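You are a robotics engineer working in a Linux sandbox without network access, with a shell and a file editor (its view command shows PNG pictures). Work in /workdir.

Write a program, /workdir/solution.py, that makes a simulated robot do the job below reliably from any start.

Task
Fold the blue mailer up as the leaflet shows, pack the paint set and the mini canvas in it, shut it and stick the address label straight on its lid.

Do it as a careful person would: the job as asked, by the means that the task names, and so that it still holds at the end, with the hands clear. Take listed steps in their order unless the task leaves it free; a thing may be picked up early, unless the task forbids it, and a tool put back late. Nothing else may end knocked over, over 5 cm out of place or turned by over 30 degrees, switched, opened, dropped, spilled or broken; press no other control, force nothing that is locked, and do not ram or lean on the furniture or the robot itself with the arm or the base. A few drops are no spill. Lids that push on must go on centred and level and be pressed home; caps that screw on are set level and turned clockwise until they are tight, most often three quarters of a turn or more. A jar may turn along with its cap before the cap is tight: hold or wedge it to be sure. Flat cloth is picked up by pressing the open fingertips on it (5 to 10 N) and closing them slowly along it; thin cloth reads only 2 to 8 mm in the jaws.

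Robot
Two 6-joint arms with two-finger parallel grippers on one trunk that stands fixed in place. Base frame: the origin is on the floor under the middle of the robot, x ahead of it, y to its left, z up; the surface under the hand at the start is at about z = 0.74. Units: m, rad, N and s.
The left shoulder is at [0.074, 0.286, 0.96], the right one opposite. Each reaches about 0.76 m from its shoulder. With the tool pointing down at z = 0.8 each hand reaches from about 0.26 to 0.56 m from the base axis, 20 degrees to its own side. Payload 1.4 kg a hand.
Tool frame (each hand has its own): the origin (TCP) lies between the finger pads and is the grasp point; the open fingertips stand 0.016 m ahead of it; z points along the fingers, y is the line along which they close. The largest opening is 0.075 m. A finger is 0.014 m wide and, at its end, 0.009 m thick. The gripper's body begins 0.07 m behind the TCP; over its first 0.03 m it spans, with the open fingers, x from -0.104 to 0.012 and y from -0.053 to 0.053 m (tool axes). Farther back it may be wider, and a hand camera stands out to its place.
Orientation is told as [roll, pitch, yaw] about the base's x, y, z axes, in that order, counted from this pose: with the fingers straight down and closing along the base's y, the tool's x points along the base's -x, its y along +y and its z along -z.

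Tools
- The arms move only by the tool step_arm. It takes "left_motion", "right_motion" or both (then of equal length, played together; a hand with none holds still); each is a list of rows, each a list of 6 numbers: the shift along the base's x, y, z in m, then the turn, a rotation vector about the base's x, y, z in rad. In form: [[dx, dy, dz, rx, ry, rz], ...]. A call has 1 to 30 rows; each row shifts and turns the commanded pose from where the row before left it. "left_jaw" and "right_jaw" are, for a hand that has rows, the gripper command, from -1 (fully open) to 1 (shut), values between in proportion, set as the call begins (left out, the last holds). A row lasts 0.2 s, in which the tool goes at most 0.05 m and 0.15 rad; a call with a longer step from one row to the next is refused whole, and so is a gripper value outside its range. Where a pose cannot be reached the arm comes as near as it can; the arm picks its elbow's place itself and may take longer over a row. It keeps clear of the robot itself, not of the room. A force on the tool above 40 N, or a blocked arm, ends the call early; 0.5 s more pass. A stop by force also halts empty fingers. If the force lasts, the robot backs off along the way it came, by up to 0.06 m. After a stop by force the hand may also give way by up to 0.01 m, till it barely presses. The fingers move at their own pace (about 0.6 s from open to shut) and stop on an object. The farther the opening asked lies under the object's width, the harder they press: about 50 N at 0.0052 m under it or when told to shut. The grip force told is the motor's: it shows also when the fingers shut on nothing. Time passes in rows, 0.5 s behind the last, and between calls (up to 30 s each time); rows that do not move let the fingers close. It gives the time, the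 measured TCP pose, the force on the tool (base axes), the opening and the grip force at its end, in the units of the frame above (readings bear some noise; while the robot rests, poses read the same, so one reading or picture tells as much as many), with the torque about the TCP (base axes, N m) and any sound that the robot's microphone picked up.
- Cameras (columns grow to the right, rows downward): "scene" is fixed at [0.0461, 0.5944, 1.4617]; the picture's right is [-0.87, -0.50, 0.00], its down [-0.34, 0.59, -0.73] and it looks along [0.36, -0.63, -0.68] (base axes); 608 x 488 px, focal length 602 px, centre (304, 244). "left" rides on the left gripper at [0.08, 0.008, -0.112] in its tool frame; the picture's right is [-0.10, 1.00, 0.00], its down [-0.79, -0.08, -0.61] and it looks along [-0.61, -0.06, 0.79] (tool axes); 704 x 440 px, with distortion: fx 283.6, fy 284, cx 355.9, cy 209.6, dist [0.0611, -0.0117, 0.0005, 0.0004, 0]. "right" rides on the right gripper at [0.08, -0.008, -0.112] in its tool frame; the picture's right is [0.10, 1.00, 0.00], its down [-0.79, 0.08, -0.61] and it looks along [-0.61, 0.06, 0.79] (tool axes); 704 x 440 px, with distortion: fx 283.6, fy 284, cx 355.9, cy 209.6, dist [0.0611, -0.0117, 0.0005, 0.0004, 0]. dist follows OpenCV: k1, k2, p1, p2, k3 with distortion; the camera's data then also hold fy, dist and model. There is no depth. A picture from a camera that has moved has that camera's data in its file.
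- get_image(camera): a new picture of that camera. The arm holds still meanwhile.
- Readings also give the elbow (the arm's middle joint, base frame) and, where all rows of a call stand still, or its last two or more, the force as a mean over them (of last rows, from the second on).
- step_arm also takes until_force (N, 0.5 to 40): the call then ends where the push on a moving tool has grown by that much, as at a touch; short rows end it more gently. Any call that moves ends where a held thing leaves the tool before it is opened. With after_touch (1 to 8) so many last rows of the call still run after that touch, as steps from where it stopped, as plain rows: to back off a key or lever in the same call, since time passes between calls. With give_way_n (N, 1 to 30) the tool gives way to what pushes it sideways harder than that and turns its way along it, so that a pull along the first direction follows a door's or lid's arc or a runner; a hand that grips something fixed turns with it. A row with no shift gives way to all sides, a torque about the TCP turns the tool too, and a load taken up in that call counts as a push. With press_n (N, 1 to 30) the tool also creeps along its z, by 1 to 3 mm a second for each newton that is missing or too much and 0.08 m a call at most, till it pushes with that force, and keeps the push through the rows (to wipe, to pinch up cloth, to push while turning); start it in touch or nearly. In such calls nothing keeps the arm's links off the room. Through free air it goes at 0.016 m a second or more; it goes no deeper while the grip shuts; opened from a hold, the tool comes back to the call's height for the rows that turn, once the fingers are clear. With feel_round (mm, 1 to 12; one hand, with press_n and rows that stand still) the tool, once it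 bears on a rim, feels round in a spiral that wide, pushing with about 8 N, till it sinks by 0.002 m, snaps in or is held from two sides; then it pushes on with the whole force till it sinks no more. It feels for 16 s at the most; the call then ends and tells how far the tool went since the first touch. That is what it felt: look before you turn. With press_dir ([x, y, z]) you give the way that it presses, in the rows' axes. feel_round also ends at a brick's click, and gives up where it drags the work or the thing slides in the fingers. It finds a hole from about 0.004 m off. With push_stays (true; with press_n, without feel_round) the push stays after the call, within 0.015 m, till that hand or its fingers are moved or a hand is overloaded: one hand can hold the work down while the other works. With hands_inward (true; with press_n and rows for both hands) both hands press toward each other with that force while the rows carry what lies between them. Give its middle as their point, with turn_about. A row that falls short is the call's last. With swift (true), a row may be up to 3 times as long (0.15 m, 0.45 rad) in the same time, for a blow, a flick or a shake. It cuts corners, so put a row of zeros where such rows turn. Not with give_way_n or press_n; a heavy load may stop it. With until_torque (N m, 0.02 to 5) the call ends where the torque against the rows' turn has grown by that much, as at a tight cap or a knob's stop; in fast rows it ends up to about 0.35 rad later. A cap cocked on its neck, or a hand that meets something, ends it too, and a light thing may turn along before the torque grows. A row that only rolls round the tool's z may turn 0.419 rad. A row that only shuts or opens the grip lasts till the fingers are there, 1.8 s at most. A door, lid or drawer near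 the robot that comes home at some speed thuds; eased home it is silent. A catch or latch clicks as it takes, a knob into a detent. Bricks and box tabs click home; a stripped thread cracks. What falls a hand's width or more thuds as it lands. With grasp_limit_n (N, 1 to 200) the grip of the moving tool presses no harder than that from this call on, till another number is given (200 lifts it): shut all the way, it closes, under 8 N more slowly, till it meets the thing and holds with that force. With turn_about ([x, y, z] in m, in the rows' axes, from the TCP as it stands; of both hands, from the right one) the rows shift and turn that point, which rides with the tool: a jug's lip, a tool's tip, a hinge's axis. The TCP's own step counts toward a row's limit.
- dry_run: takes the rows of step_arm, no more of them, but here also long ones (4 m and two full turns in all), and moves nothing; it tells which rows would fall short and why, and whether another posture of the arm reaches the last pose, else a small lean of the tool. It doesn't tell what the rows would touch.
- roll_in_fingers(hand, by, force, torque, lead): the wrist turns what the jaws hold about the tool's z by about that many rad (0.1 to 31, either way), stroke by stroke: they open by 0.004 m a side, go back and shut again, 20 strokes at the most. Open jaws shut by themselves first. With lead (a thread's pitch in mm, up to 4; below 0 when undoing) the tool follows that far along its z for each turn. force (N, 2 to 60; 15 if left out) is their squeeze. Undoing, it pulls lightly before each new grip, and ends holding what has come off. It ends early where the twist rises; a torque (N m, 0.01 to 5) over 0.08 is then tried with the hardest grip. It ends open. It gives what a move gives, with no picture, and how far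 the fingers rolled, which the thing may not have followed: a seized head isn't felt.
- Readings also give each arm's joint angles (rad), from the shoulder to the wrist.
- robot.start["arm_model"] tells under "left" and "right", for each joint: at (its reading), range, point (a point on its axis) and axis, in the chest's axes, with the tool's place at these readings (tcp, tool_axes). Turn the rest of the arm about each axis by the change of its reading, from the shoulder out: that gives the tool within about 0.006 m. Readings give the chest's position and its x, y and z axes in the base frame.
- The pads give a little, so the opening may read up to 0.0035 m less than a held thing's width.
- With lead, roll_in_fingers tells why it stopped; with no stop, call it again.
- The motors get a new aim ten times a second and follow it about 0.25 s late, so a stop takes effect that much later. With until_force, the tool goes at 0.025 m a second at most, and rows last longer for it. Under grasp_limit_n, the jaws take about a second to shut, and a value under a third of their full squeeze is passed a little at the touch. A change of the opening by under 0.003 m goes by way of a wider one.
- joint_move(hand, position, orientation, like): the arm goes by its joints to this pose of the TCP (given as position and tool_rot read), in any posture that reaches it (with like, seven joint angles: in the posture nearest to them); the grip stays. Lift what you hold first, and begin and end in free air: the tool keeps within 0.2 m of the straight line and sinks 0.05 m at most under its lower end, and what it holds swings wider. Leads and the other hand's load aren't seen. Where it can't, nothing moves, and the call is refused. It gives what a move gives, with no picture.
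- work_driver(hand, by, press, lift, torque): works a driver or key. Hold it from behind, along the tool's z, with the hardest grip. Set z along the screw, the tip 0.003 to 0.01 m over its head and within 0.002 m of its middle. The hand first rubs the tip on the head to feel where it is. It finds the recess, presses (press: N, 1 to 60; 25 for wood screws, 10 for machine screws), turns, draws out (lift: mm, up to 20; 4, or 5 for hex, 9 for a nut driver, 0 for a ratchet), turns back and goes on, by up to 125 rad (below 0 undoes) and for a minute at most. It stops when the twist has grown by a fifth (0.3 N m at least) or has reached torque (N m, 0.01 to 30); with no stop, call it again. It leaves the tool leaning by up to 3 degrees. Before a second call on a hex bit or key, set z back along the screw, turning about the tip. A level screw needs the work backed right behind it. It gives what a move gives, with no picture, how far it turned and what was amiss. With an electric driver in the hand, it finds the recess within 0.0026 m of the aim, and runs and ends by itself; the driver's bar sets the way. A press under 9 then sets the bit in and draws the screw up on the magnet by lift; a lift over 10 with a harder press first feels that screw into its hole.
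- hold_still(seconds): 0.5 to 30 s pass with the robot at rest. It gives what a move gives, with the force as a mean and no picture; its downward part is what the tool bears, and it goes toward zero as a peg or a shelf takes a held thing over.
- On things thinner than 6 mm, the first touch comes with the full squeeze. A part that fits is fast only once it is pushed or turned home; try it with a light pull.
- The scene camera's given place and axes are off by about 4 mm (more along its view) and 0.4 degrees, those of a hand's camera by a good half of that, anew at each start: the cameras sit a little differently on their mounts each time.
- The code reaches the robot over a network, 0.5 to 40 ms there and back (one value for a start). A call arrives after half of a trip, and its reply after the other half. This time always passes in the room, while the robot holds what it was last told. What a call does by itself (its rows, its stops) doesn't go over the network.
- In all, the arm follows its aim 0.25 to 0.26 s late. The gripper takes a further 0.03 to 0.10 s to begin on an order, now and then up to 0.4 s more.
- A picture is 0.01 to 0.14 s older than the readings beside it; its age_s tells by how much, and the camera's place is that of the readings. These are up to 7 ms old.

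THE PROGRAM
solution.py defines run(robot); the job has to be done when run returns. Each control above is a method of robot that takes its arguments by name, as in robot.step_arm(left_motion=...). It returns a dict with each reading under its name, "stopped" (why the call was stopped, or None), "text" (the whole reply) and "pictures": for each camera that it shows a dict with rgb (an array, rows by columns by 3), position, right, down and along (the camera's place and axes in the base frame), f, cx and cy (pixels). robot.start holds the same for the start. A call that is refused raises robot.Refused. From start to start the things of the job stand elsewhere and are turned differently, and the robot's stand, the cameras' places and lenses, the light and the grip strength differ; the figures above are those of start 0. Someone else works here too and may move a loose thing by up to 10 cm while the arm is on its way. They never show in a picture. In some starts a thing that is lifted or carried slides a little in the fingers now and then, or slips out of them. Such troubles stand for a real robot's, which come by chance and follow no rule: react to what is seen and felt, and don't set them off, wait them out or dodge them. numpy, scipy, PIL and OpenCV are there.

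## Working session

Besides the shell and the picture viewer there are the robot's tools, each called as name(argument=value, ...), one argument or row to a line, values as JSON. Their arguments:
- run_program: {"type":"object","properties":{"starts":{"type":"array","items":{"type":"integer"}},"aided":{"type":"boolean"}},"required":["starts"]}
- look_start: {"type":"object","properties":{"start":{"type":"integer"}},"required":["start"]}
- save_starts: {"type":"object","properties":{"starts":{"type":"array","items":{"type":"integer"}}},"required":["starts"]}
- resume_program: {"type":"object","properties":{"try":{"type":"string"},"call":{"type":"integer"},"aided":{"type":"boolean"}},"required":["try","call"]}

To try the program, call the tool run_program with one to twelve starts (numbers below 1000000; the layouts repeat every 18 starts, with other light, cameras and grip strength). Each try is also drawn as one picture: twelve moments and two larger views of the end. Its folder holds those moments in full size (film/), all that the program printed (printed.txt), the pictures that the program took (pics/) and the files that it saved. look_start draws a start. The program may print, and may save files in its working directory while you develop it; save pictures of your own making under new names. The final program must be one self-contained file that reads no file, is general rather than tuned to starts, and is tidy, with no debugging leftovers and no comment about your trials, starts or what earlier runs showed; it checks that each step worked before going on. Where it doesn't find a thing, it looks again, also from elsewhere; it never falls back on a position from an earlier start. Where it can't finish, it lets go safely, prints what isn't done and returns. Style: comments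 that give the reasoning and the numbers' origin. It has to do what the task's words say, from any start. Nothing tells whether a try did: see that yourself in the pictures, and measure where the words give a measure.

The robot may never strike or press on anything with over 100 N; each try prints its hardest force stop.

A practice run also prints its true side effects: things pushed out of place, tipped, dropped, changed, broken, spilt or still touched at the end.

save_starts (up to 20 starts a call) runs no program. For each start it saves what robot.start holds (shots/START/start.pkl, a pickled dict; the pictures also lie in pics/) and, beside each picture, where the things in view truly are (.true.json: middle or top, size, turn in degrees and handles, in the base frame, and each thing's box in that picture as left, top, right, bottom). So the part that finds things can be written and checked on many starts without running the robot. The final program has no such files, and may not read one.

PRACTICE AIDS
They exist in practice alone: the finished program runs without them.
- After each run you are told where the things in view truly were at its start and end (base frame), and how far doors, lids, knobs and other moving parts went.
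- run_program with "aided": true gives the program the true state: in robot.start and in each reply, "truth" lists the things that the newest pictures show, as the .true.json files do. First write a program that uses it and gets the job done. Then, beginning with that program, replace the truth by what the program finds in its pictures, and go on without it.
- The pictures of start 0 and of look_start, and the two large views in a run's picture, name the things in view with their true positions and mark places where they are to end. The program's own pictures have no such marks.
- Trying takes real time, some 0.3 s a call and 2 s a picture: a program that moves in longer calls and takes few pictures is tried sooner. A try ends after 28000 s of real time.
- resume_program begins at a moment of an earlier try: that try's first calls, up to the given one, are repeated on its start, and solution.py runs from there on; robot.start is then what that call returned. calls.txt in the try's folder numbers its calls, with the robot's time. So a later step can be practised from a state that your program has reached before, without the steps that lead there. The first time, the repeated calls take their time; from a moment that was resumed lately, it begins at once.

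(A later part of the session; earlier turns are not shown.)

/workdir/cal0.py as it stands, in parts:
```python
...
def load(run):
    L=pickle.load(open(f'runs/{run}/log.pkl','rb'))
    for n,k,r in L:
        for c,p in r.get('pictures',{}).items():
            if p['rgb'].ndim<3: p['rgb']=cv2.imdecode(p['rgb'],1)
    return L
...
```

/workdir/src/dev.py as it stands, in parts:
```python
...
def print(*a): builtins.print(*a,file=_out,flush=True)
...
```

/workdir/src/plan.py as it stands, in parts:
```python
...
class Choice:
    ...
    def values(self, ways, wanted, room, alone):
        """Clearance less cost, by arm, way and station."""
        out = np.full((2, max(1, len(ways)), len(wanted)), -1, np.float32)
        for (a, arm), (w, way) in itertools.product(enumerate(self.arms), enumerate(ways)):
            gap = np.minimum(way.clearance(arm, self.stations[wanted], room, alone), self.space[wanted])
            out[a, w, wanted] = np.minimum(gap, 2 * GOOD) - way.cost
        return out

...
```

run_program(
  starts=[10,2,11,15,4],
  aided=true,
)

```text
start 10: the program ran to its end; ended at 316 s after 234 calls; force stops 1, the hardest at 40 N; side effects: none; picture: runs/079_start10/film.png
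truly, at the start (base frame, m): blue mailer middle [0.41, -0.138, 0.742], turned -11.0 degrees; paint set middle [0.496, -0.4, 0.749], turned 36.0 degrees; blue mailer inside top [0.411, -0.134, 0.743], turned -11.0 degrees; mini canvas middle [0.255, -0.41, 0.748], turned 147.0 degrees; address label middle [0.353, 0.245, 0.815], turned -90.0 degrees; blue mailer left back ear middle [0.32, -0.042, 0.742], turned to -0.0 degrees (shut 90.0, open 0.0); blue mailer left front ear middle [0.291, -0.193, 0.742], turned to -0.0 degrees (shut 90.0, open 0.0); blue mailer left lid wing middle [0.343, 0.033, 0.742], turned to -0.0 degrees (shut 90.0, open 0.0); blue mailer left wall top middle [0.262, -0.109, 0.742], turned to -0.0 degrees (shut 90.0, open 0.0); blue mailer left inner wall middle [0.23, -0.103, 0.742], turned to -0.0 degrees (shut 90.0, open 0.0); blue mailer left outer wall middle [0.294, -0.116, 0.742], turned to -0.0 degrees (shut 90.0, open 0.0); blue mailer front wall middle [0.395, -0.215, 0.742], turned to -0.0 degrees (shut 90.0, open 0.0); blue mailer back wall middle [0.425, -0.061, 0.742], turned to -0.0 degrees (shut 90.0, open 0.0); blue mailer lid middle [0.44, 0.014, 0.742], turned to -0.0 degrees (shut 90.0, open 0.0); blue mailer tuck flap middle [0.454, 0.086, 0.742], turned to 0.0 degrees (shut 90.0, open 0.0); blue mailer right front ear middle [0.499, -0.234, 0.742], turned to -0.0 degrees (shut 90.0, open 0.0)
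truly, at the end (base frame, m): blue mailer middle [0.347, -0.143, 0.742], turned -69.0 degrees; paint set middle [0.496, -0.4, 0.749], turned 36.0 degrees; blue mailer inside top [0.351, -0.142, 0.743], turned -69.0 degrees; mini canvas middle [0.255, -0.41, 0.748], turned 147.0 degrees; address label middle [0.353, 0.245, 0.815], turned -90.0 degrees; blue mailer right inner wall middle [0.38, -0.23, 0.8], turned to 64.0 degrees (shut 90.0, open 0.0); blue mailer right wall top middle [0.39, -0.257, 0.793], turned to 52.7 degrees (shut 90.0, open 0.0); blue mailer right outer wall middle [0.384, -0.242, 0.766], turned to 54.3 degrees (shut 90.0, open 0.0); blue mailer right front ear middle [0.313, -0.27, 0.742], turned to 0.2 degrees (shut 90.0, open 0.0); blue mailer left outer wall middle [0.306, -0.033, 0.741], turned to -0.0 degrees (shut 90.0, open 0.0); blue mailer left wall top middle [0.294, -0.002, 0.742], turned to 0.8 degrees (shut 90.0, open 0.0); blue mailer left inner wall middle [0.283, 0.028, 0.742], turned to -0.0 degrees (shut 90.0, open 0.0); blue mailer front wall middle [0.274, -0.171, 0.742], turned to 0.3 degrees (shut 90.0, open 0.0); blue mailer left back ear middle [0.382, -0.017, 0.742], turned to 0.9 degrees (shut 90.0, open 0.0); blue mailer left front ear middle [0.238, -0.071, 0.742], turned to 0.9 degrees (shut 90.0, open 0.0); blue mailer right back ear middle [0.457, -0.215, 0.742], turned to 0.2 degrees (shut 90.0, open 0.0)
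truly, parts that move: blue mailer left back ear turns from 90 (shut) to 0 (open) degrees: -0 at the start, -0 to 1.9 on the way, 0.9 at the end; blue mailer left front ear turns from 90 (shut) to 0 (open) degrees: -0 at the start, -0 to 2 on the way, 0.9 at the end; blue mailer left lid wing turns from 90 (shut) to 0 (open) degrees: -0 at the start, -0 to 1.4 on the way, 1.2 at the end; blue mailer left wall top turns from 90 (shut) to 0 (open) degrees: -0 at the start, -0 to 0.9 on the way, 0.8 at the end; blue mailer left inner wall turns from 90 (shut) to 0 (open) degrees: -0 at the start, -0 to -0 on the way, -0 at the end; blue mailer left outer wall turns from 90 (shut) to 0 (open) degrees: -0 at the start, -0.1 to 2.1 on the way, -0 at the end; blue mailer front wall turns from 90 (shut) to 0 (open) degrees: -0 at the start, -0 to 0.3 on the way, 0.3 at the end; blue mailer back wall turns from 90 (shut) to 0 (open) degrees: -0 at the start, -0.1 to 0.3 on the way, 0 at the end

start 2: the program ran to its end; ended at 698 s after 456 calls; force stops 2, the hardest at 42 N; side effects: none; picture: runs/079_start2/film.png
truly, at the start (base frame, m): blue mailer middle [0.362, -0.122, 0.742], turned -110.0 degrees; paint set middle [0.399, -0.403, 0.749], turned 56.0 degrees; blue mailer inside top [0.365, -0.123, 0.743], turned -110.0 degrees; mini canvas middle [0.26, -0.441, 0.748], turned -75.0 degrees; address label middle [0.471, 0.217, 0.815], turned -59.0 degrees; blue mailer right inner wall middle [0.298, -0.293, 0.742], turned to -0.0 degrees (shut 90.0, open 0.0); blue mailer left front ear middle [0.326, 0.004, 0.742], turned to -0.0 degrees (shut 90.0, open 0.0); blue mailer right wall top middle [0.309, -0.263, 0.742], turned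 to -0.0 degrees (shut 90.0, open 0.0); blue mailer front wall middle [0.288, -0.095, 0.742], turned to -0.0 degrees (shut 90.0, open 0.0); blue mailer right outer wall middle [0.32, -0.233, 0.742], turned to -0.0 degrees (shut 90.0, open 0.0); blue mailer right back ear middle [0.397, -0.248, 0.742], turned to -0.0 degrees (shut 90.0, open 0.0); blue mailer left outer wall middle [0.403, -0.011, 0.742], turned to -0.0 degrees (shut 90.0, open 0.0); blue mailer right front ear middle [0.252, -0.195, 0.742], turned to -0.0 degrees (shut 90.0, open 0.0); blue mailer left wall top middle [0.414, 0.019, 0.742], turned to -0.0 degrees (shut 90.0, open 0.0); blue mailer left inner wall middle [0.425, 0.049, 0.742], turned to -0.0 degrees (shut 90.0, open 0.0); easel cheek middle [0.331, -0.558, 0.827], turned -90.0 degrees
truly, at the end (base frame, m): blue mailer middle [0.421, -0.023, 0.742], turned 74.0 degrees; paint set middle [0.424, -0.476, 0.749], turned 0.0 degrees; blue mailer inside top [0.417, -0.022, 0.743], turned 74.0 degrees; mini canvas middle [0.503, -0.559, 0.748], turned -60.0 degrees; address label middle [0.471, 0.217, 0.815], turned -59.0 degrees; easel cheek middle [0.331, -0.558, 0.827], turned -90.0 degrees; easel cheek middle [0.331, -0.6, 0.827], turned -90.0 degrees; easel parts holder middle [0.33, -0.6, 0.749], turned -90.0 degrees; cross bar middle [0.33, -0.642, 0.764], turned 0.0 degrees; leaflet middle [0.698, -0.715, 0.873], turned -90.0 degrees; easel foot middle [0.325, -0.785, 0.752], turned -90.0 degrees; label feeder middle [0.512, 0.242, 0.777], turned -59.0 degrees; blue mailer right lid wing middle [0.367, 0.078, 0.843], turned to 76.2 degrees (shut 90.0, open 0.0); blue mailer left inner wall middle [0.376, -0.177, 0.773], turned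 to 37.1 degrees (shut 90.0, open 0.0); blue mailer left wall top middle [0.379, -0.167, 0.744], turned to 37.5 degrees (shut 90.0, open 0.0); blue mailer right inner wall middle [0.465, 0.131, 0.773], turned to 41.5 degrees (shut 90.0, open 0.0)
truly, parts that move: blue mailer right inner wall turns from 90 (shut) to 0 (open) degrees: -0 at the start, -0.4 to 80.8 on the way, 41.5 at the end; blue mailer left front ear turns from 90 (shut) to 0 (open) degrees: -0 at the start, -70.5 to 0.3 on the way, -38.5 at the end; blue mailer right wall top turns from 90 (shut) to 0 (open) degrees: -0 at the start, -0 to 72 on the way, 33.4 at the end; blue mailer front wall turns from 90 (shut) to 0 (open) degrees: -0 at the start, -0 to 158.5 on the way, 90.1 at the end; blue mailer right outer wall turns from 90 (shut) to 0 (open) degrees: -0 at the start, -0.3 to 2.9 on the way, 0 at the end; blue mailer right back ear turns from 90 (shut) to 0 (open) degrees: -0 at the start, -78.3 to 136.9 on the way, 78.2 at the end; blue mailer left outer wall turns from 90 (shut) to 0 (open) degrees: -0 at the start, -0.2 to 0.9 on the way, -0 at the end; blue mailer right front ear turns from 90 (shut) to 0 (open) degrees: -0 at the start, -70.5 to 132.2 on the way, 62.8 at the end
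EXC

start 11: the program ran to its end; ended at 972 s after 599 calls; force stops 2, the hardest at 40 N; side effects: none; picture: runs/079_start11/film.png
truly, at the start (base frame, m): blue mailer middle [0.225, -0.173, 0.741], turned -91.0 degrees; paint set middle [0.339, -0.382, 0.749], turned -135.0 degrees; blue mailer inside top [0.229, -0.174, 0.743], turned -91.0 degrees; mini canvas middle [0.452, -0.282, 0.75], turned 59.0 degrees; address label middle [0.352, 0.23, 0.815], turned -88.0 degrees; blue mailer right outer wall middle [0.224, -0.291, 0.741], turned to 0.0 degrees (shut 90.0, open 0.0); blue mailer right wall top middle [0.223, -0.324, 0.741], turned to -0.0 degrees (shut 90.0, open 0.0); blue mailer right back ear middle [0.301, -0.281, 0.741], turned to 0.0 degrees (shut 90.0, open 0.0); blue mailer right inner wall middle [0.223, -0.356, 0.741], turned to -0.0 degrees (shut 90.0, open 0.0); blue mailer left back ear middle [0.303, -0.068, 0.741], turned to 0.0 degrees (shut 90.0, open 0.0); blue mailer left wall top middle [0.227, -0.023, 0.741], turned to -0.0 degrees (shut 90.0, open 0.0); blue mailer left outer wall middle [0.226, -0.055, 0.741], turned to -0.0 degrees (shut 90.0, open 0.0); blue mailer left inner wall middle [0.227, 0.009, 0.741], turned to -0.0 degrees (shut 90.0, open 0.0); blue mailer right front ear middle [0.147, -0.279, 0.741], turned to 0.0 degrees (shut 90.0, open 0.0); blue mailer right lid wing middle [0.379, -0.274, 0.741], turned to 0.0 degrees (shut 90.0, open 0.0); blue mailer back wall middle [0.304, -0.174, 0.741], turned to -0.0 degrees (shut 90.0, open 0.0)
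truly, at the end (base frame, m): blue mailer middle [0.379, -0.064, 0.742], turned -61.0 degrees; paint set middle [0.341, -0.463, 0.749], turned -153.0 degrees; blue mailer inside top [0.382, -0.062, 0.743], turned -61.0 degrees; mini canvas middle [0.462, -0.48, 0.748], turned 59.0 degrees; address label middle [0.352, 0.23, 0.815], turned -88.0 degrees; blue mailer right inner wall middle [0.446, -0.187, 0.808], turned to 27.2 degrees (shut 90.0, open 0.0); blue mailer left inner wall middle [0.301, 0.076, 0.773], turned to 42.0 degrees (shut 90.0, open 0.0); blue mailer right wall top middle [0.446, -0.186, 0.777], turned to 30.8 degrees (shut 90.0, open 0.0); blue mailer left front ear middle [0.306, -0.002, 0.773], turned to 77.8 degrees (shut 90.0, open 0.0); blue mailer left back ear middle [0.364, 0.029, 0.772], turned to 80.2 degrees (shut 90.0, open 0.0); blue mailer left wall top middle [0.306, 0.068, 0.743], turned to 33.4 degrees (shut 90.0, open 0.0); blue mailer left lid wing middle [0.42, 0.047, 0.84], turned to 88.3 degrees (shut 90.0, open 0.0); blue mailer right lid wing middle [0.494, -0.087, 0.84], turned to 93.1 degrees (shut 90.0, open 0.0); blue mailer right front ear middle [0.393, -0.158, 0.773], turned to 78.6 degrees (shut 90.0, open 0.0); blue mailer left outer wall middle [0.322, 0.039, 0.742], turned to -0.0 degrees (shut 90.0, open 0.0); blue mailer right back ear middle [0.449, -0.126, 0.772], turned to 80.0 degrees (shut 90.0, open 0.0)
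truly, parts that move: blue mailer right outer wall turns from 90 (shut) to 0 (open) degrees: 0 at the start, -0.2 to 73.9 on the way, 33 at the end; blue mailer right wall top turns from 90 (shut) to 0 (open) degrees: -0 at the start, -0.6 to 81.9 on the way, 30.8 at the end; blue mailer right back ear turns from 90 (shut) to 0 (open) degrees: 0 at the start, -78.5 to 135.5 on the way, 80 at the end; blue mailer right inner wall turns from 90 (shut) to 0 (open) degrees: -0 at the start, -0.1 to 72.1 on the way, 27.2 at the end; blue mailer left back ear turns from 90 (shut) to 0 (open) degrees: 0 at the start, -78.5 to 137.1 on the way, 80.2 at the end; blue mailer left wall top turns from 90 (shut) to 0 (open) degrees: -0 at the start, -0.1 to 69.9 on the way, 33.4 at the end; blue mailer left outer wall turns from 90 (shut) to 0 (open) degrees: -0 at the start, -0.2 to 4.1 on the way, -0 at the end; blue mailer left inner wall turns from 90 (shut) to 0 (open) degrees: -0 at the start, -0.1 to 85.3 on the way, 42 at the end
EXC

start 15: the program ran to its end; ended at 851 s after 550 calls; force stops 0; side effects: none; picture: runs/079_start15/film.png
truly, at the start (base frame, m): blue mailer middle [0.393, 0.045, 0.742], turned 68.0 degrees; paint set middle [0.235, -0.211, 0.749], turned 154.0 degrees; blue mailer inside top [0.39, 0.047, 0.743], turned 68.0 degrees; mini canvas middle [0.36, -0.314, 0.748], turned -110.0 degrees; address label middle [0.283, 0.324, 0.815], turned -66.0 degrees; blue mailer left inner wall middle [0.326, -0.125, 0.742], turned to -0.0 degrees (shut 90.0, open 0.0); blue mailer left wall top middle [0.338, -0.095, 0.742], turned to -0.0 degrees (shut 90.0, open 0.0); blue mailer left outer wall middle [0.35, -0.064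, 0.742], turned to -0.0 degrees (shut 90.0, open 0.0); blue mailer back wall middle [0.32, 0.074, 0.742], turned to -0.0 degrees (shut 90.0, open 0.0); blue mailer lid middle [0.249, 0.103, 0.742], turned to -0.0 degrees (shut 90.0, open 0.0); blue mailer right back ear middle [0.361, 0.172, 0.742], turned to -0.0 degrees (shut 90.0, open 0.0); blue mailer right lid wing middle [0.285, 0.194, 0.742], turned to -0.0 degrees (shut 90.0, open 0.0); blue mailer left back ear middle [0.283, -0.025, 0.742], turned to -0.0 degrees (shut 90.0, open 0.0); blue mailer left front ear middle [0.426, -0.082, 0.742], turned to -0.0 degrees (shut 90.0, open 0.0); blue mailer tuck flap middle [0.181, 0.129, 0.742], turned to 0.0 degrees (shut 90.0, open 0.0); blue mailer right outer wall middle [0.437, 0.155, 0.742], turned to -0.0 degrees (shut 90.0, open 0.0)
truly, at the end (base frame, m): blue mailer middle [0.45, 0.097, 0.742], turned 81.0 degrees; paint set middle [0.235, -0.211, 0.749], turned 154.0 degrees; blue mailer inside top [0.446, 0.098, 0.743], turned 81.0 degrees; mini canvas middle [0.36, -0.314, 0.748], turned -110.0 degrees; address label middle [0.283, 0.324, 0.815], turned -66.0 degrees; blue mailer right inner wall middle [0.465, 0.195, 0.807], turned to 64.2 degrees (shut 90.0, open 0.0); blue mailer right lid wing middle [0.369, 0.192, 0.838], turned to 79.0 degrees (shut 90.0, open 0.0); blue mailer right back ear middle [0.43, 0.19, 0.773], turned to 80.6 degrees (shut 90.0, open 0.0); blue mailer right wall top middle [0.469, 0.221, 0.791], turned to 38.8 degrees (shut 90.0, open 0.0); blue mailer right outer wall middle [0.466, 0.203, 0.765], turned to 51.4 degrees (shut 90.0, open 0.0); blue mailer left lid wing middle [0.345, 0.031, 0.838], turned to 79.3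 degrees (shut 90.0, open 0.0); blue mailer left inner wall middle [0.425, -0.066, 0.771], turned to 43.5 degrees (shut 90.0, open 0.0); blue mailer right front ear middle [0.496, 0.181, 0.773], turned to 78.2 degrees (shut 90.0, open 0.0); blue mailer left back ear middle [0.404, 0.015, 0.773], turned to 80.2 degrees (shut 90.0, open 0.0); blue mailer back wall middle [0.396, 0.106, 0.771], turned to 79.9 degrees (shut 90.0, open 0.0); blue mailer lid middle [0.348, 0.113, 0.819], turned to -56.0 degrees (shut 90.0, open 0.0)
truly, parts that move: blue mailer left inner wall turns from 90 (shut) to 0 (open) degrees: -0 at the start, -0.7 to 79.6 on the way, 43.5 at the end; blue mailer left wall top turns from 90 (shut) to 0 (open) degrees: -0 at the start, -0.1 to 53.4 on the way, 23.5 at the end; blue mailer left outer wall turns from 90 (shut) to 0 (open) degrees: -0 at the start, -0.2 to 4.5 on the way, -0 at the end; blue mailer back wall turns from 90 (shut) to 0 (open) degrees: -0 at the start, -0.1 to 162.2 on the way, 79.9 at the end; blue mailer lid turns from 90 (shut) to 0 (open) degrees: -0 at the start, -101.8 to 10.6 on the way, -56 at the end; blue mailer right back ear turns from 90 (shut) to 0 (open) degrees: -0 at the start, -77.7 to 136.4 on the way, 80.6 at the end; blue mailer right lid wing turns from 90 (shut) to 0 (open) degrees: -0 at the start, -0 to 162 on the way, 79 at the end; blue mailer left back ear turns from 90 (shut) to 0 (open) degrees: -0 at the start, -77.7 to 137 on the way, 80.2 at the end

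start 4: the program ran to its end; ended at 903 s after 598 calls; force stops 5, the hardest at 45 N; side effects: none; picture: runs/079_start4/film.png
truly, at the start (base frame, m): blue mailer middle [0.295, -0.082, 0.741], turned -79.0 degrees; paint set middle [0.488, -0.398, 0.749], turned -180.0 degrees; blue mailer inside top [0.298, -0.081, 0.743], turned -79.0 degrees; mini canvas middle [0.471, -0.295, 0.748], turned 128.0 degrees; address label middle [0.465, 0.283, 0.815], turned -108.0 degrees; blue mailer left outer wall middle [0.273, 0.034, 0.741], turned to -0.0 degrees (shut 90.0, open 0.0); blue mailer left wall top middle [0.267, 0.066, 0.741], turned to -0.0 degrees (shut 90.0, open 0.0); blue mailer left inner wall middle [0.261, 0.098, 0.741], turned to -0.0 degrees (shut 90.0, open 0.0); blue mailer left back ear middle [0.351, 0.037, 0.741], turned to 0.0 degrees (shut 90.0, open 0.0); blue mailer left front ear middle [0.199, 0.009, 0.741], turned to -0.0 degrees (shut 90.0, open 0.0); easel cheek middle [0.331, -0.508, 0.827], turned -90.0 degrees; easel cheek middle [0.331, -0.55, 0.827], turned -90.0 degrees; blue mailer back wall middle [0.372, -0.068, 0.741], turned to -0.0 degrees (shut 90.0, open 0.0); blue mailer front wall middle [0.218, -0.096, 0.741], turned to 0.0 degrees (shut 90.0, open 0.0); blue mailer left lid wing middle [0.429, 0.043, 0.741], turned to 0.0 degrees (shut 90.0, open 0.0); cross bar middle [0.33, -0.592, 0.764], turned 0.0 degrees
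truly, at the end (base frame, m): blue mailer middle [0.342, 0.085, 0.742], turned 85.0 degrees; paint set middle [0.488, -0.398, 0.749], turned -180.0 degrees; blue mailer inside top [0.338, 0.085, 0.743], turned 85.0 degrees; mini canvas middle [0.471, -0.295, 0.748], turned 128.0 degrees; address label middle [0.465, 0.283, 0.815], turned -108.0 degrees; blue mailer left inner wall middle [0.327, -0.072, 0.774], turned to 37.0 degrees (shut 90.0, open 0.0); blue mailer right lid wing middle [0.261, 0.168, 0.841], turned to 95.3 degrees (shut 90.0, open 0.0); blue mailer right inner wall middle [0.356, 0.24, 0.795], turned to 31.3 degrees (shut 90.0, open 0.0); blue mailer left front ear middle [0.369, -0.011, 0.773], turned to 67.5 degrees (shut 90.0, open 0.0); blue mailer left back ear middle [0.302, 0.0, 0.772], turned to 79.6 degrees (shut 90.0, open 0.0); blue mailer left wall top middle [0.328, -0.064, 0.744], turned to 42.5 degrees (shut 90.0, open 0.0); blue mailer left lid wing middle [0.247, 0.016, 0.841], turned to 87.9 degrees (shut 90.0, open 0.0); blue mailer left outer wall middle [0.331, -0.032, 0.742], turned to -0.0 degrees (shut 90.0, open 0.0); blue mailer right back ear middle [0.319, 0.176, 0.772], turned to 80.6 degrees (shut 90.0, open 0.0); blue mailer right wall top middle [0.355, 0.231, 0.765], turned to 23.9 degrees (shut 90.0, open 0.0); blue mailer right outer wall middle [0.353, 0.201, 0.752], turned to 20.5 degrees (shut 90.0, open 0.0)
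truly, parts that move: blue mailer left outer wall turns from 90 (shut) to 0 (open) degrees: -0 at the start, -0.5 to 3.9 on the way, -0 at the end; blue mailer left wall top turns from 90 (shut) to 0 (open) degrees: -0 at the start, -0 to 87.2 on the way, 42.5 at the end; blue mailer left inner wall turns from 90 (shut) to 0 (open) degrees: -0 at the start, -0.5 to 76.7 on the way, 37 at the end; blue mailer left back ear turns from 90 (shut) to 0 (open) degrees: 0 at the start, -78.8 to 135.8 on the way, 79.6 at the end; blue mailer left front ear turns from 90 (shut) to 0 (open) degrees: -0 at the start, -64.5 to 130.3 on the way, 67.5 at the end; blue mailer back wall turns from 90 (shut) to 0 (open) degrees: -0 at the start, -0.1 to 162.9 on the way, 83.6 at the end; blue mailer front wall turns from 90 (shut) to 0 (open) degrees: 0 at the start, 0 to 156.3 on the way, 78.1 at the end; blue mailer left lid wing turns from 90 (shut) to 0 (open) degrees: 0 at the start, 0 to 160.5 on the way, 87.9 at the end
EXC
```

```bash
cd /workdir; cat > f <<'EOF'
#!/bin/bash
# f PATTERN [NNN]: filtered log
./o $2 | grep -E "^## |Trouble:|Error|$1" | sed 's/ \[-*0\.[0-9]*, -*0\.[0-9]*\] -*[0-9]*\.0//; s/the force on the tool passed its limit//; s/runs\///' | cut -c1-${W:-140}
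EOF
chmod +x f; ./f '^ (over|wipe|clamp|lean|16|back) |^(left|right) |^!!|mark [cdefghij]'
```

```text
## 079_start10
!! stopped in row 4 (right hand):  at 40 N (the readings are from after the stop); the commanded pose is now the measured one
right (-26, -1, 15)
 over [ 82.1 -25.2 52.5] [ 2. 2. -2.] 19.0 2 riw=68 row=87 rwt=77 
 wipe 235 17.4 [ 87.1 -26.6 47. ] [2. 4. 2.] 17.1 2 riw=70 row=81 rwt=88 
 wipe 249 15.7 [ 83.7 -30.4 42.9] [ 0. -0. 2.] 18.5 2 row=84 
 wipe 258 16.0 [ 81. -32.5 28.1] [ 1. -3. 4.] 15.1 13 riw=97 row=90 rwt=73 
 wipe 262 16.2 [ 81.9 -33.2 11.6] [ 1. -2. 2.] 15.8 0 riw=101 row=86 rwt=76 
 clamp [ 82.2 -33.1 11.6] [ 0. -1. 2.] 9.1 5 riw=110 row=90 rwt=70 
 lean [ 84.9 -28.5 12.2] [-1. 1. 1.] 9.2 4 row=100 rwt=72 heard: click
 16 [ 85.4 -26.5 14.4] [-1. 4. -2.] 16.3 0 riw=102 row=87 1 
right (-26, -1, 15)
 over [ 81.7 -24.5 52.5] [ 1. 4. -1.] 19.1 3 lbe=2 low=2 riw=85 row=86 rwt=67 2 
 wipe 235 17.4 [ 88. -28.5 45.7] [-0. 1. 0.] 17.0 1 low=-0 riw=89 row=81 rwt=72 
 wipe 249 15.7 [ 84.7 -31. 41.2] [ 0. -1. 1.] 15.8 2 riw=97 row=85 rwt=70 
 wipe 258 16.0 [ 81.4 -32.4 29.7] [ 1. -0. 6.] 15.8 1 riw=93 row=89 rwt=77 
 wipe 262 16.2 [ 81.5 -31.7 14.2] [-0. 1. 6.] 15.9 3 riw=99 rwt=73 
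 clamp [ 84.4 -31.7 13.4] [0. 0. 7.] 9.2 7 riw=108 
 lean [ 85.7 -28.9 13. ] [-1. 0. 2.] 9.3 8 riw=104 row=101 rwt=77 heard: click
 16 [ 86.2 -26.4 14.8] [-0. -3. 1.] 16.6 0 riw=101 row=86 
## 079_start11
 back 168 171.833 166.16 [-21.8 7.2 81.8] [-0. 4. 20.] 2.4 59 bw=162 lbe=-78 l=-98 rbe=-78 tf=1 
== mark c 431
== mark d 504
<run_path>.Trouble: it didn't work to raise a side wall
## 079_start15
 back 170.482 173.453 168.362 [22.4 4.1 80.7] [-2. 3. 19.] 2.6 51 bw=162 lbe=-78 l=-96 rbe=-78 
== mark c 352
== mark d 424
== mark e1 508
left (26, 1, -8) {'front': 79, 'back': 80}
 over [79.5 25.3 51.1] [ 1. 4. -0.] 19.1 3 rbe=90 rfe=90 riw=80 row=90 rwt=65 1 
 wipe 235 17.4 [84.1 26.3 45.8] [-1. -2. 3.] 17.5 1 riw=86 row=88 rwt=69 
 wipe 249 15.7 [83.8 29.2 39.5] [-0. 1. 1.] 15.9 1 riw=98 rwt=66 
 wipe 258 16.0 [81.7 30.7 26.9] [1. 1. 3.] 15.9 1 riw=101 rwt=69 
 wipe 262 16.2 [82.2 30.7 11.1] [-0. -0. 2.] 15.6 0 riw=104 
 clamp [83.7 30.6 10.3] [1. 2. 3.] 8.3 51 riw=111 row=90 
 lean [82.5 27.5 19.4] [ 9. 3. 17.] 12.4 51 low=4 riw=109 rwt=71 4 
 16 [82.8 26.9 13.5] [-1. -2. -1.] 16.3 0 low=0 rwt=65 
== mark f1 550
## 079_start2
 back 168 171.417 165.853 [23.6 7.8 82.1] [ 0. 2. 21.] 2.4 57 bw=162 lbe=-78 l=-98 rbe=-78 
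== mark c 383
<run_path>.Trouble: there is no room to turn a front ear in
## 079_start4
!! stopped in row 3 (left hand):  at 45 N (the readings are from after the stop); the commanded pose is now the measured one
 back 171.293 171.777 167.519 [-27.5 6.7 81.9] [ 1. 3. 22.] 2.4 52 bw=163 lbe=-79 l=-95 rbe=-79 
== mark c 427
== mark d 499
!! stopped in row 3 (left hand):  at 44 N (the readings are from after the stop); the commanded pose is now the measured one
<run_path>.Trouble: it didn't work to raise a side wall
```

```bash
cd /workdir; cat > ts.py <<'EOF'
import pickle,sys
keys={'front wall':'fw','back wall':'bw','left lid wing':'lw','right lid wing':'rw'}
for run in sys.argv[1:]:
    log=pickle.load(open(f'runs/{run}/log.pkl','rb')); marks={v['n']:k for k,v in pickle.load(open(f'runs/{run}/marks.pkl','rb')).items()}; out={k:[] for k in keys.values()}; t=0; ms=[]
    for name,k,r in log:
        t=r.get('t',t)
        if r.get('n') in marks: ms.append(f"{marks[r['n']]}@{t:.0f}")
        for x in r.get('truth',[]):
            key=keys.get(x['name'][12:])
            if key and x['now']>60 and (not out[key] or abs(out[key][-1][1]-x['now'])>0.9): out[key].append((t,x['now']))
    print(run,*ms)
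    for k,v in out.items(): print(' ',k,' '.join(f'{t:.0f}:{a:.0f}' for t,a in v))
EOF
python3 ts.py 079_start15 079_start4 079_start11 079_start2
```

```text
079_start15 a@73 b@441 c@514 d@664 e1@799 f1@851
  fw 140:66 150:71 151:78 152:90 155:130 157:91 158:67 161:112 163:119 164:130 165:136 166:144 167:146 178:149 179:136 180:120 181:105 182:89 338:88 602:88 607:87 687:83 752:80 802:79
  bw 481:67 489:123 490:133 492:140 495:140 497:146 498:150 499:152 509:162 512:96 513:93 525:92 527:91 547:90 577:81 625:80
  lw 399:85 408:60 409:66 410:81 411:87 414:126 416:88 417:65 420:108 421:117 422:125 423:139 424:149 425:162 436:141 438:123 438:108 440:97 458:90 620:78
  rw 318:85 326:70 328:80 330:86 332:126 334:87 335:65 338:108 340:118 341:126 342:141 343:151 344:162 356:143 357:125 358:109 359:97 366:88 591:78 838:79
079_start4 a@72 b@499 c@590 d@744
  fw 241:67 250:71 252:86 253:90 255:128 257:91 258:66 260:111 261:120 262:130 263:138 264:130 265:138 266:136 267:140 268:145 269:135 271:126 272:90 273:82 274:77 471:109 473:118 474:128 475:138 476:135 477:137 478:135 480:143 481:150 491:156 492:130 494:129 494:131 496:111 496:93 525:90 653:88 683:86 702:85 748:84 782:80 815:79
  bw 556:70 564:126 565:135 567:143 568:144 572:149 573:152 574:155 585:163 587:96 588:93 602:92 606:91 711:90 782:86 811:85 836:84
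  lw 408:84 416:63 417:66 418:81 419:89 422:126 424:88 425:65 428:106 428:115 430:124 430:137 431:148 432:160 444:139 445:122 446:107 448:96 460:88
  rw 350:76 360:64 361:79 362:88 365:126 366:87 368:65 371:105 371:114 373:123 374:136 375:147 376:161 387:139 389:122 390:106 391:96 753:96
079_start11 a@70 b@557 c@632 d@792
  fw 199:69 211:86 219:62 220:75 222:82 225:123 227:84 228:63 231:100 232:96 233:70 238:60 239:63 240:64 241:61 253:64 278:70 279:80 281:86 283:125 285:87 286:66 289:110 290:119 291:128 292:137 294:130 294:137 295:134 297:141 298:147 308:150 309:134 310:115 311:99 313:89 607:88 797:84 830:77 836:87 862:86 894:83
  bw 594:68 607:126 608:134 610:143 612:144 615:149 616:152 627:162 630:97 631:94 645:92 672:90 830:86 894:84
  lw 390:74 399:62 400:75 401:87 404:128 405:88 406:64 409:106 411:114 412:123 413:132 414:144 416:158 427:134 428:120 429:104 430:95 437:88
  rw 515:79 524:67 524:70 526:80 527:86 530:126 532:88 533:65 536:107 537:116 538:124 539:135 540:147 541:159 552:136 553:121 555:107 556:95 746:93
079_start2 a@70 b@477 c@540
  fw 235:68 244:86 253:63 254:75 255:83 258:123 260:85 261:63 265:111 266:121 267:130 268:139 269:145 269:149 280:158 281:142 282:124 283:108 284:94 367:93 609:89 661:90
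  bw 501:70 514:125 515:135 517:141 522:142 523:148 524:152 535:162 538:96 539:93 558:90 609:81 640:90 656:89
  lw 369:78 377:64 378:76 380:87 382:127 384:88 385:64 388:110 389:118 390:128 391:138 392:151 393:162 404:143 406:125 407:111 408:97
  rw 432:75 443:65 446:79 447:90 450:129 452:90 453:65 456:106 457:114 458:123 459:134 460:146 461:158 472:136 473:120 474:104 476:95 514:93 515:91 623:76
```

```bash
cd /workdir; ./o | awk '/^## /{p=0; s=$2} /mark d/{p=1; print s} p' | grep -vE '^ (File|step|whole|b\.do|try|raise)|Traceback' | sed 's/the force on the tool passed its limit//' | grep -E '^runs|^--|look|stop' | cut -c1-120 | head -36; ./o | awk '/^## /{p=0; s=$2} /mark c/{if(s~/start2/)p=1} p' | grep -E '^--|look|station' | cut -c1-130
```

```text
runs/079_start11
 look fw=84 [0.37, -0.094] 63.0 
-- raise a side wall left (-15, -1, 20) ((('outer', -1), -118, 0), (180, 14), 90)
 look rfe=79 riw=27 rwt=33 [0.37, -0.094] 63.0 
 look bw=85 fw=88 row=27 [0.397, -0.093] -48.0 
-- raise a side wall right (-15, 1, -20) ((('outer', -1), -118, 0), (180, 14), 90)
 look row=16 [0.397, -0.093] -48.0 
-- raise a side wall right (15, 1, -20) ((('outer', -1), -118, 0), (180, 14), 90)
 look rwt=31 [0.398, -0.093] -48.0 
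 look bw=84 fw=82 [0.404, -0.049] -47.0 
-- raise a side wall right (-15, 1, -20) ((('outer', -1), -118, 0), (180, 14), 90)
 look row=24 [0.404, -0.049] -47.0 
 look [0.379, -0.063] -61.0 
-- raise a side wall right (15, 1, -20) ((('outer', -1), -118, 0), (180, 14), 90)
 look rlw=93 [0.379, -0.064] -61.0 
runs/079_start15
-- raise a side wall left (-15, -1, 20) ((('outer', -1), -118, 0), (180, 14), 90)
 look riw=30 rwt=30 [0.393, 0.053] 80.0 
 look fw=83 [0.421, 0.08] 81.0 
-- raise a side wall left (15, -1, 20) ((('outer', -1), -118, 0), (180, 14), 90)
 look row=17 [0.421, 0.08] 81.0 
 look [0.449, 0.108] 82.0 
-- raise a side wall left (-15, -1, 20) ((('outer', -1), -118, 0), (180, 14), 90)
 look rwt=28 [0.448, 0.109] 82.0 
 look fw=80 [0.448, 0.152] 82.0 
-- raise a side wall left (-15, -1, 20) ((('outer', -1), -118, 0), (180, 14), 90)
 look [0.448, 0.152] 82.0 
-- raise a side wall left (15, -1, 20) ((('outer', -1), -118, 0), (180, 14), 90)
 look row=34 [0.448, 0.153] 82.0 
 look [0.447, 0.097] 82.0 
 look rbe=81 rfe=78 riw=64 row=51 rwt=39 [0.45, 0.097] 81.0 
runs/079_start4
 look [0.408, -0.057] 71.0 
-- raise a side wall left (-15, -1, 20) ((('outer', -1), -118, 0), (180, 14), 90)
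 look riw=30 rwt=25 [0.408, -0.057] 71.0 
 look bw=86 fw=80 lwt=36 [0.379, -0.044] 56.0 
-- turn a back ear in right (-4.200, 0.080, 1, -7) ((('outer', 1), 118, 0), (0, 14), 270)
 look lbe=80 [0.432, -0.079] 149.0 
station [ 0.41 -0.02] 74 [19.65 19.65 24.28] 36.975
 look [0.42, -0.023] 74.0 
-- turn a front ear in left (1.399, 0.080, -1, 18) ((('outer', -1), -118, 0), (130, 14), 90)
 look rfe=78 rlw=76 [0.421, -0.023] 74.0 
-- turn a back ear in left (-4.100, 0.080, -1, 0) ((('outer', -1), -118, 0), (130, 14), 90)
 look rbe=78 rfe=63 [0.421, -0.023] 74.0 
```

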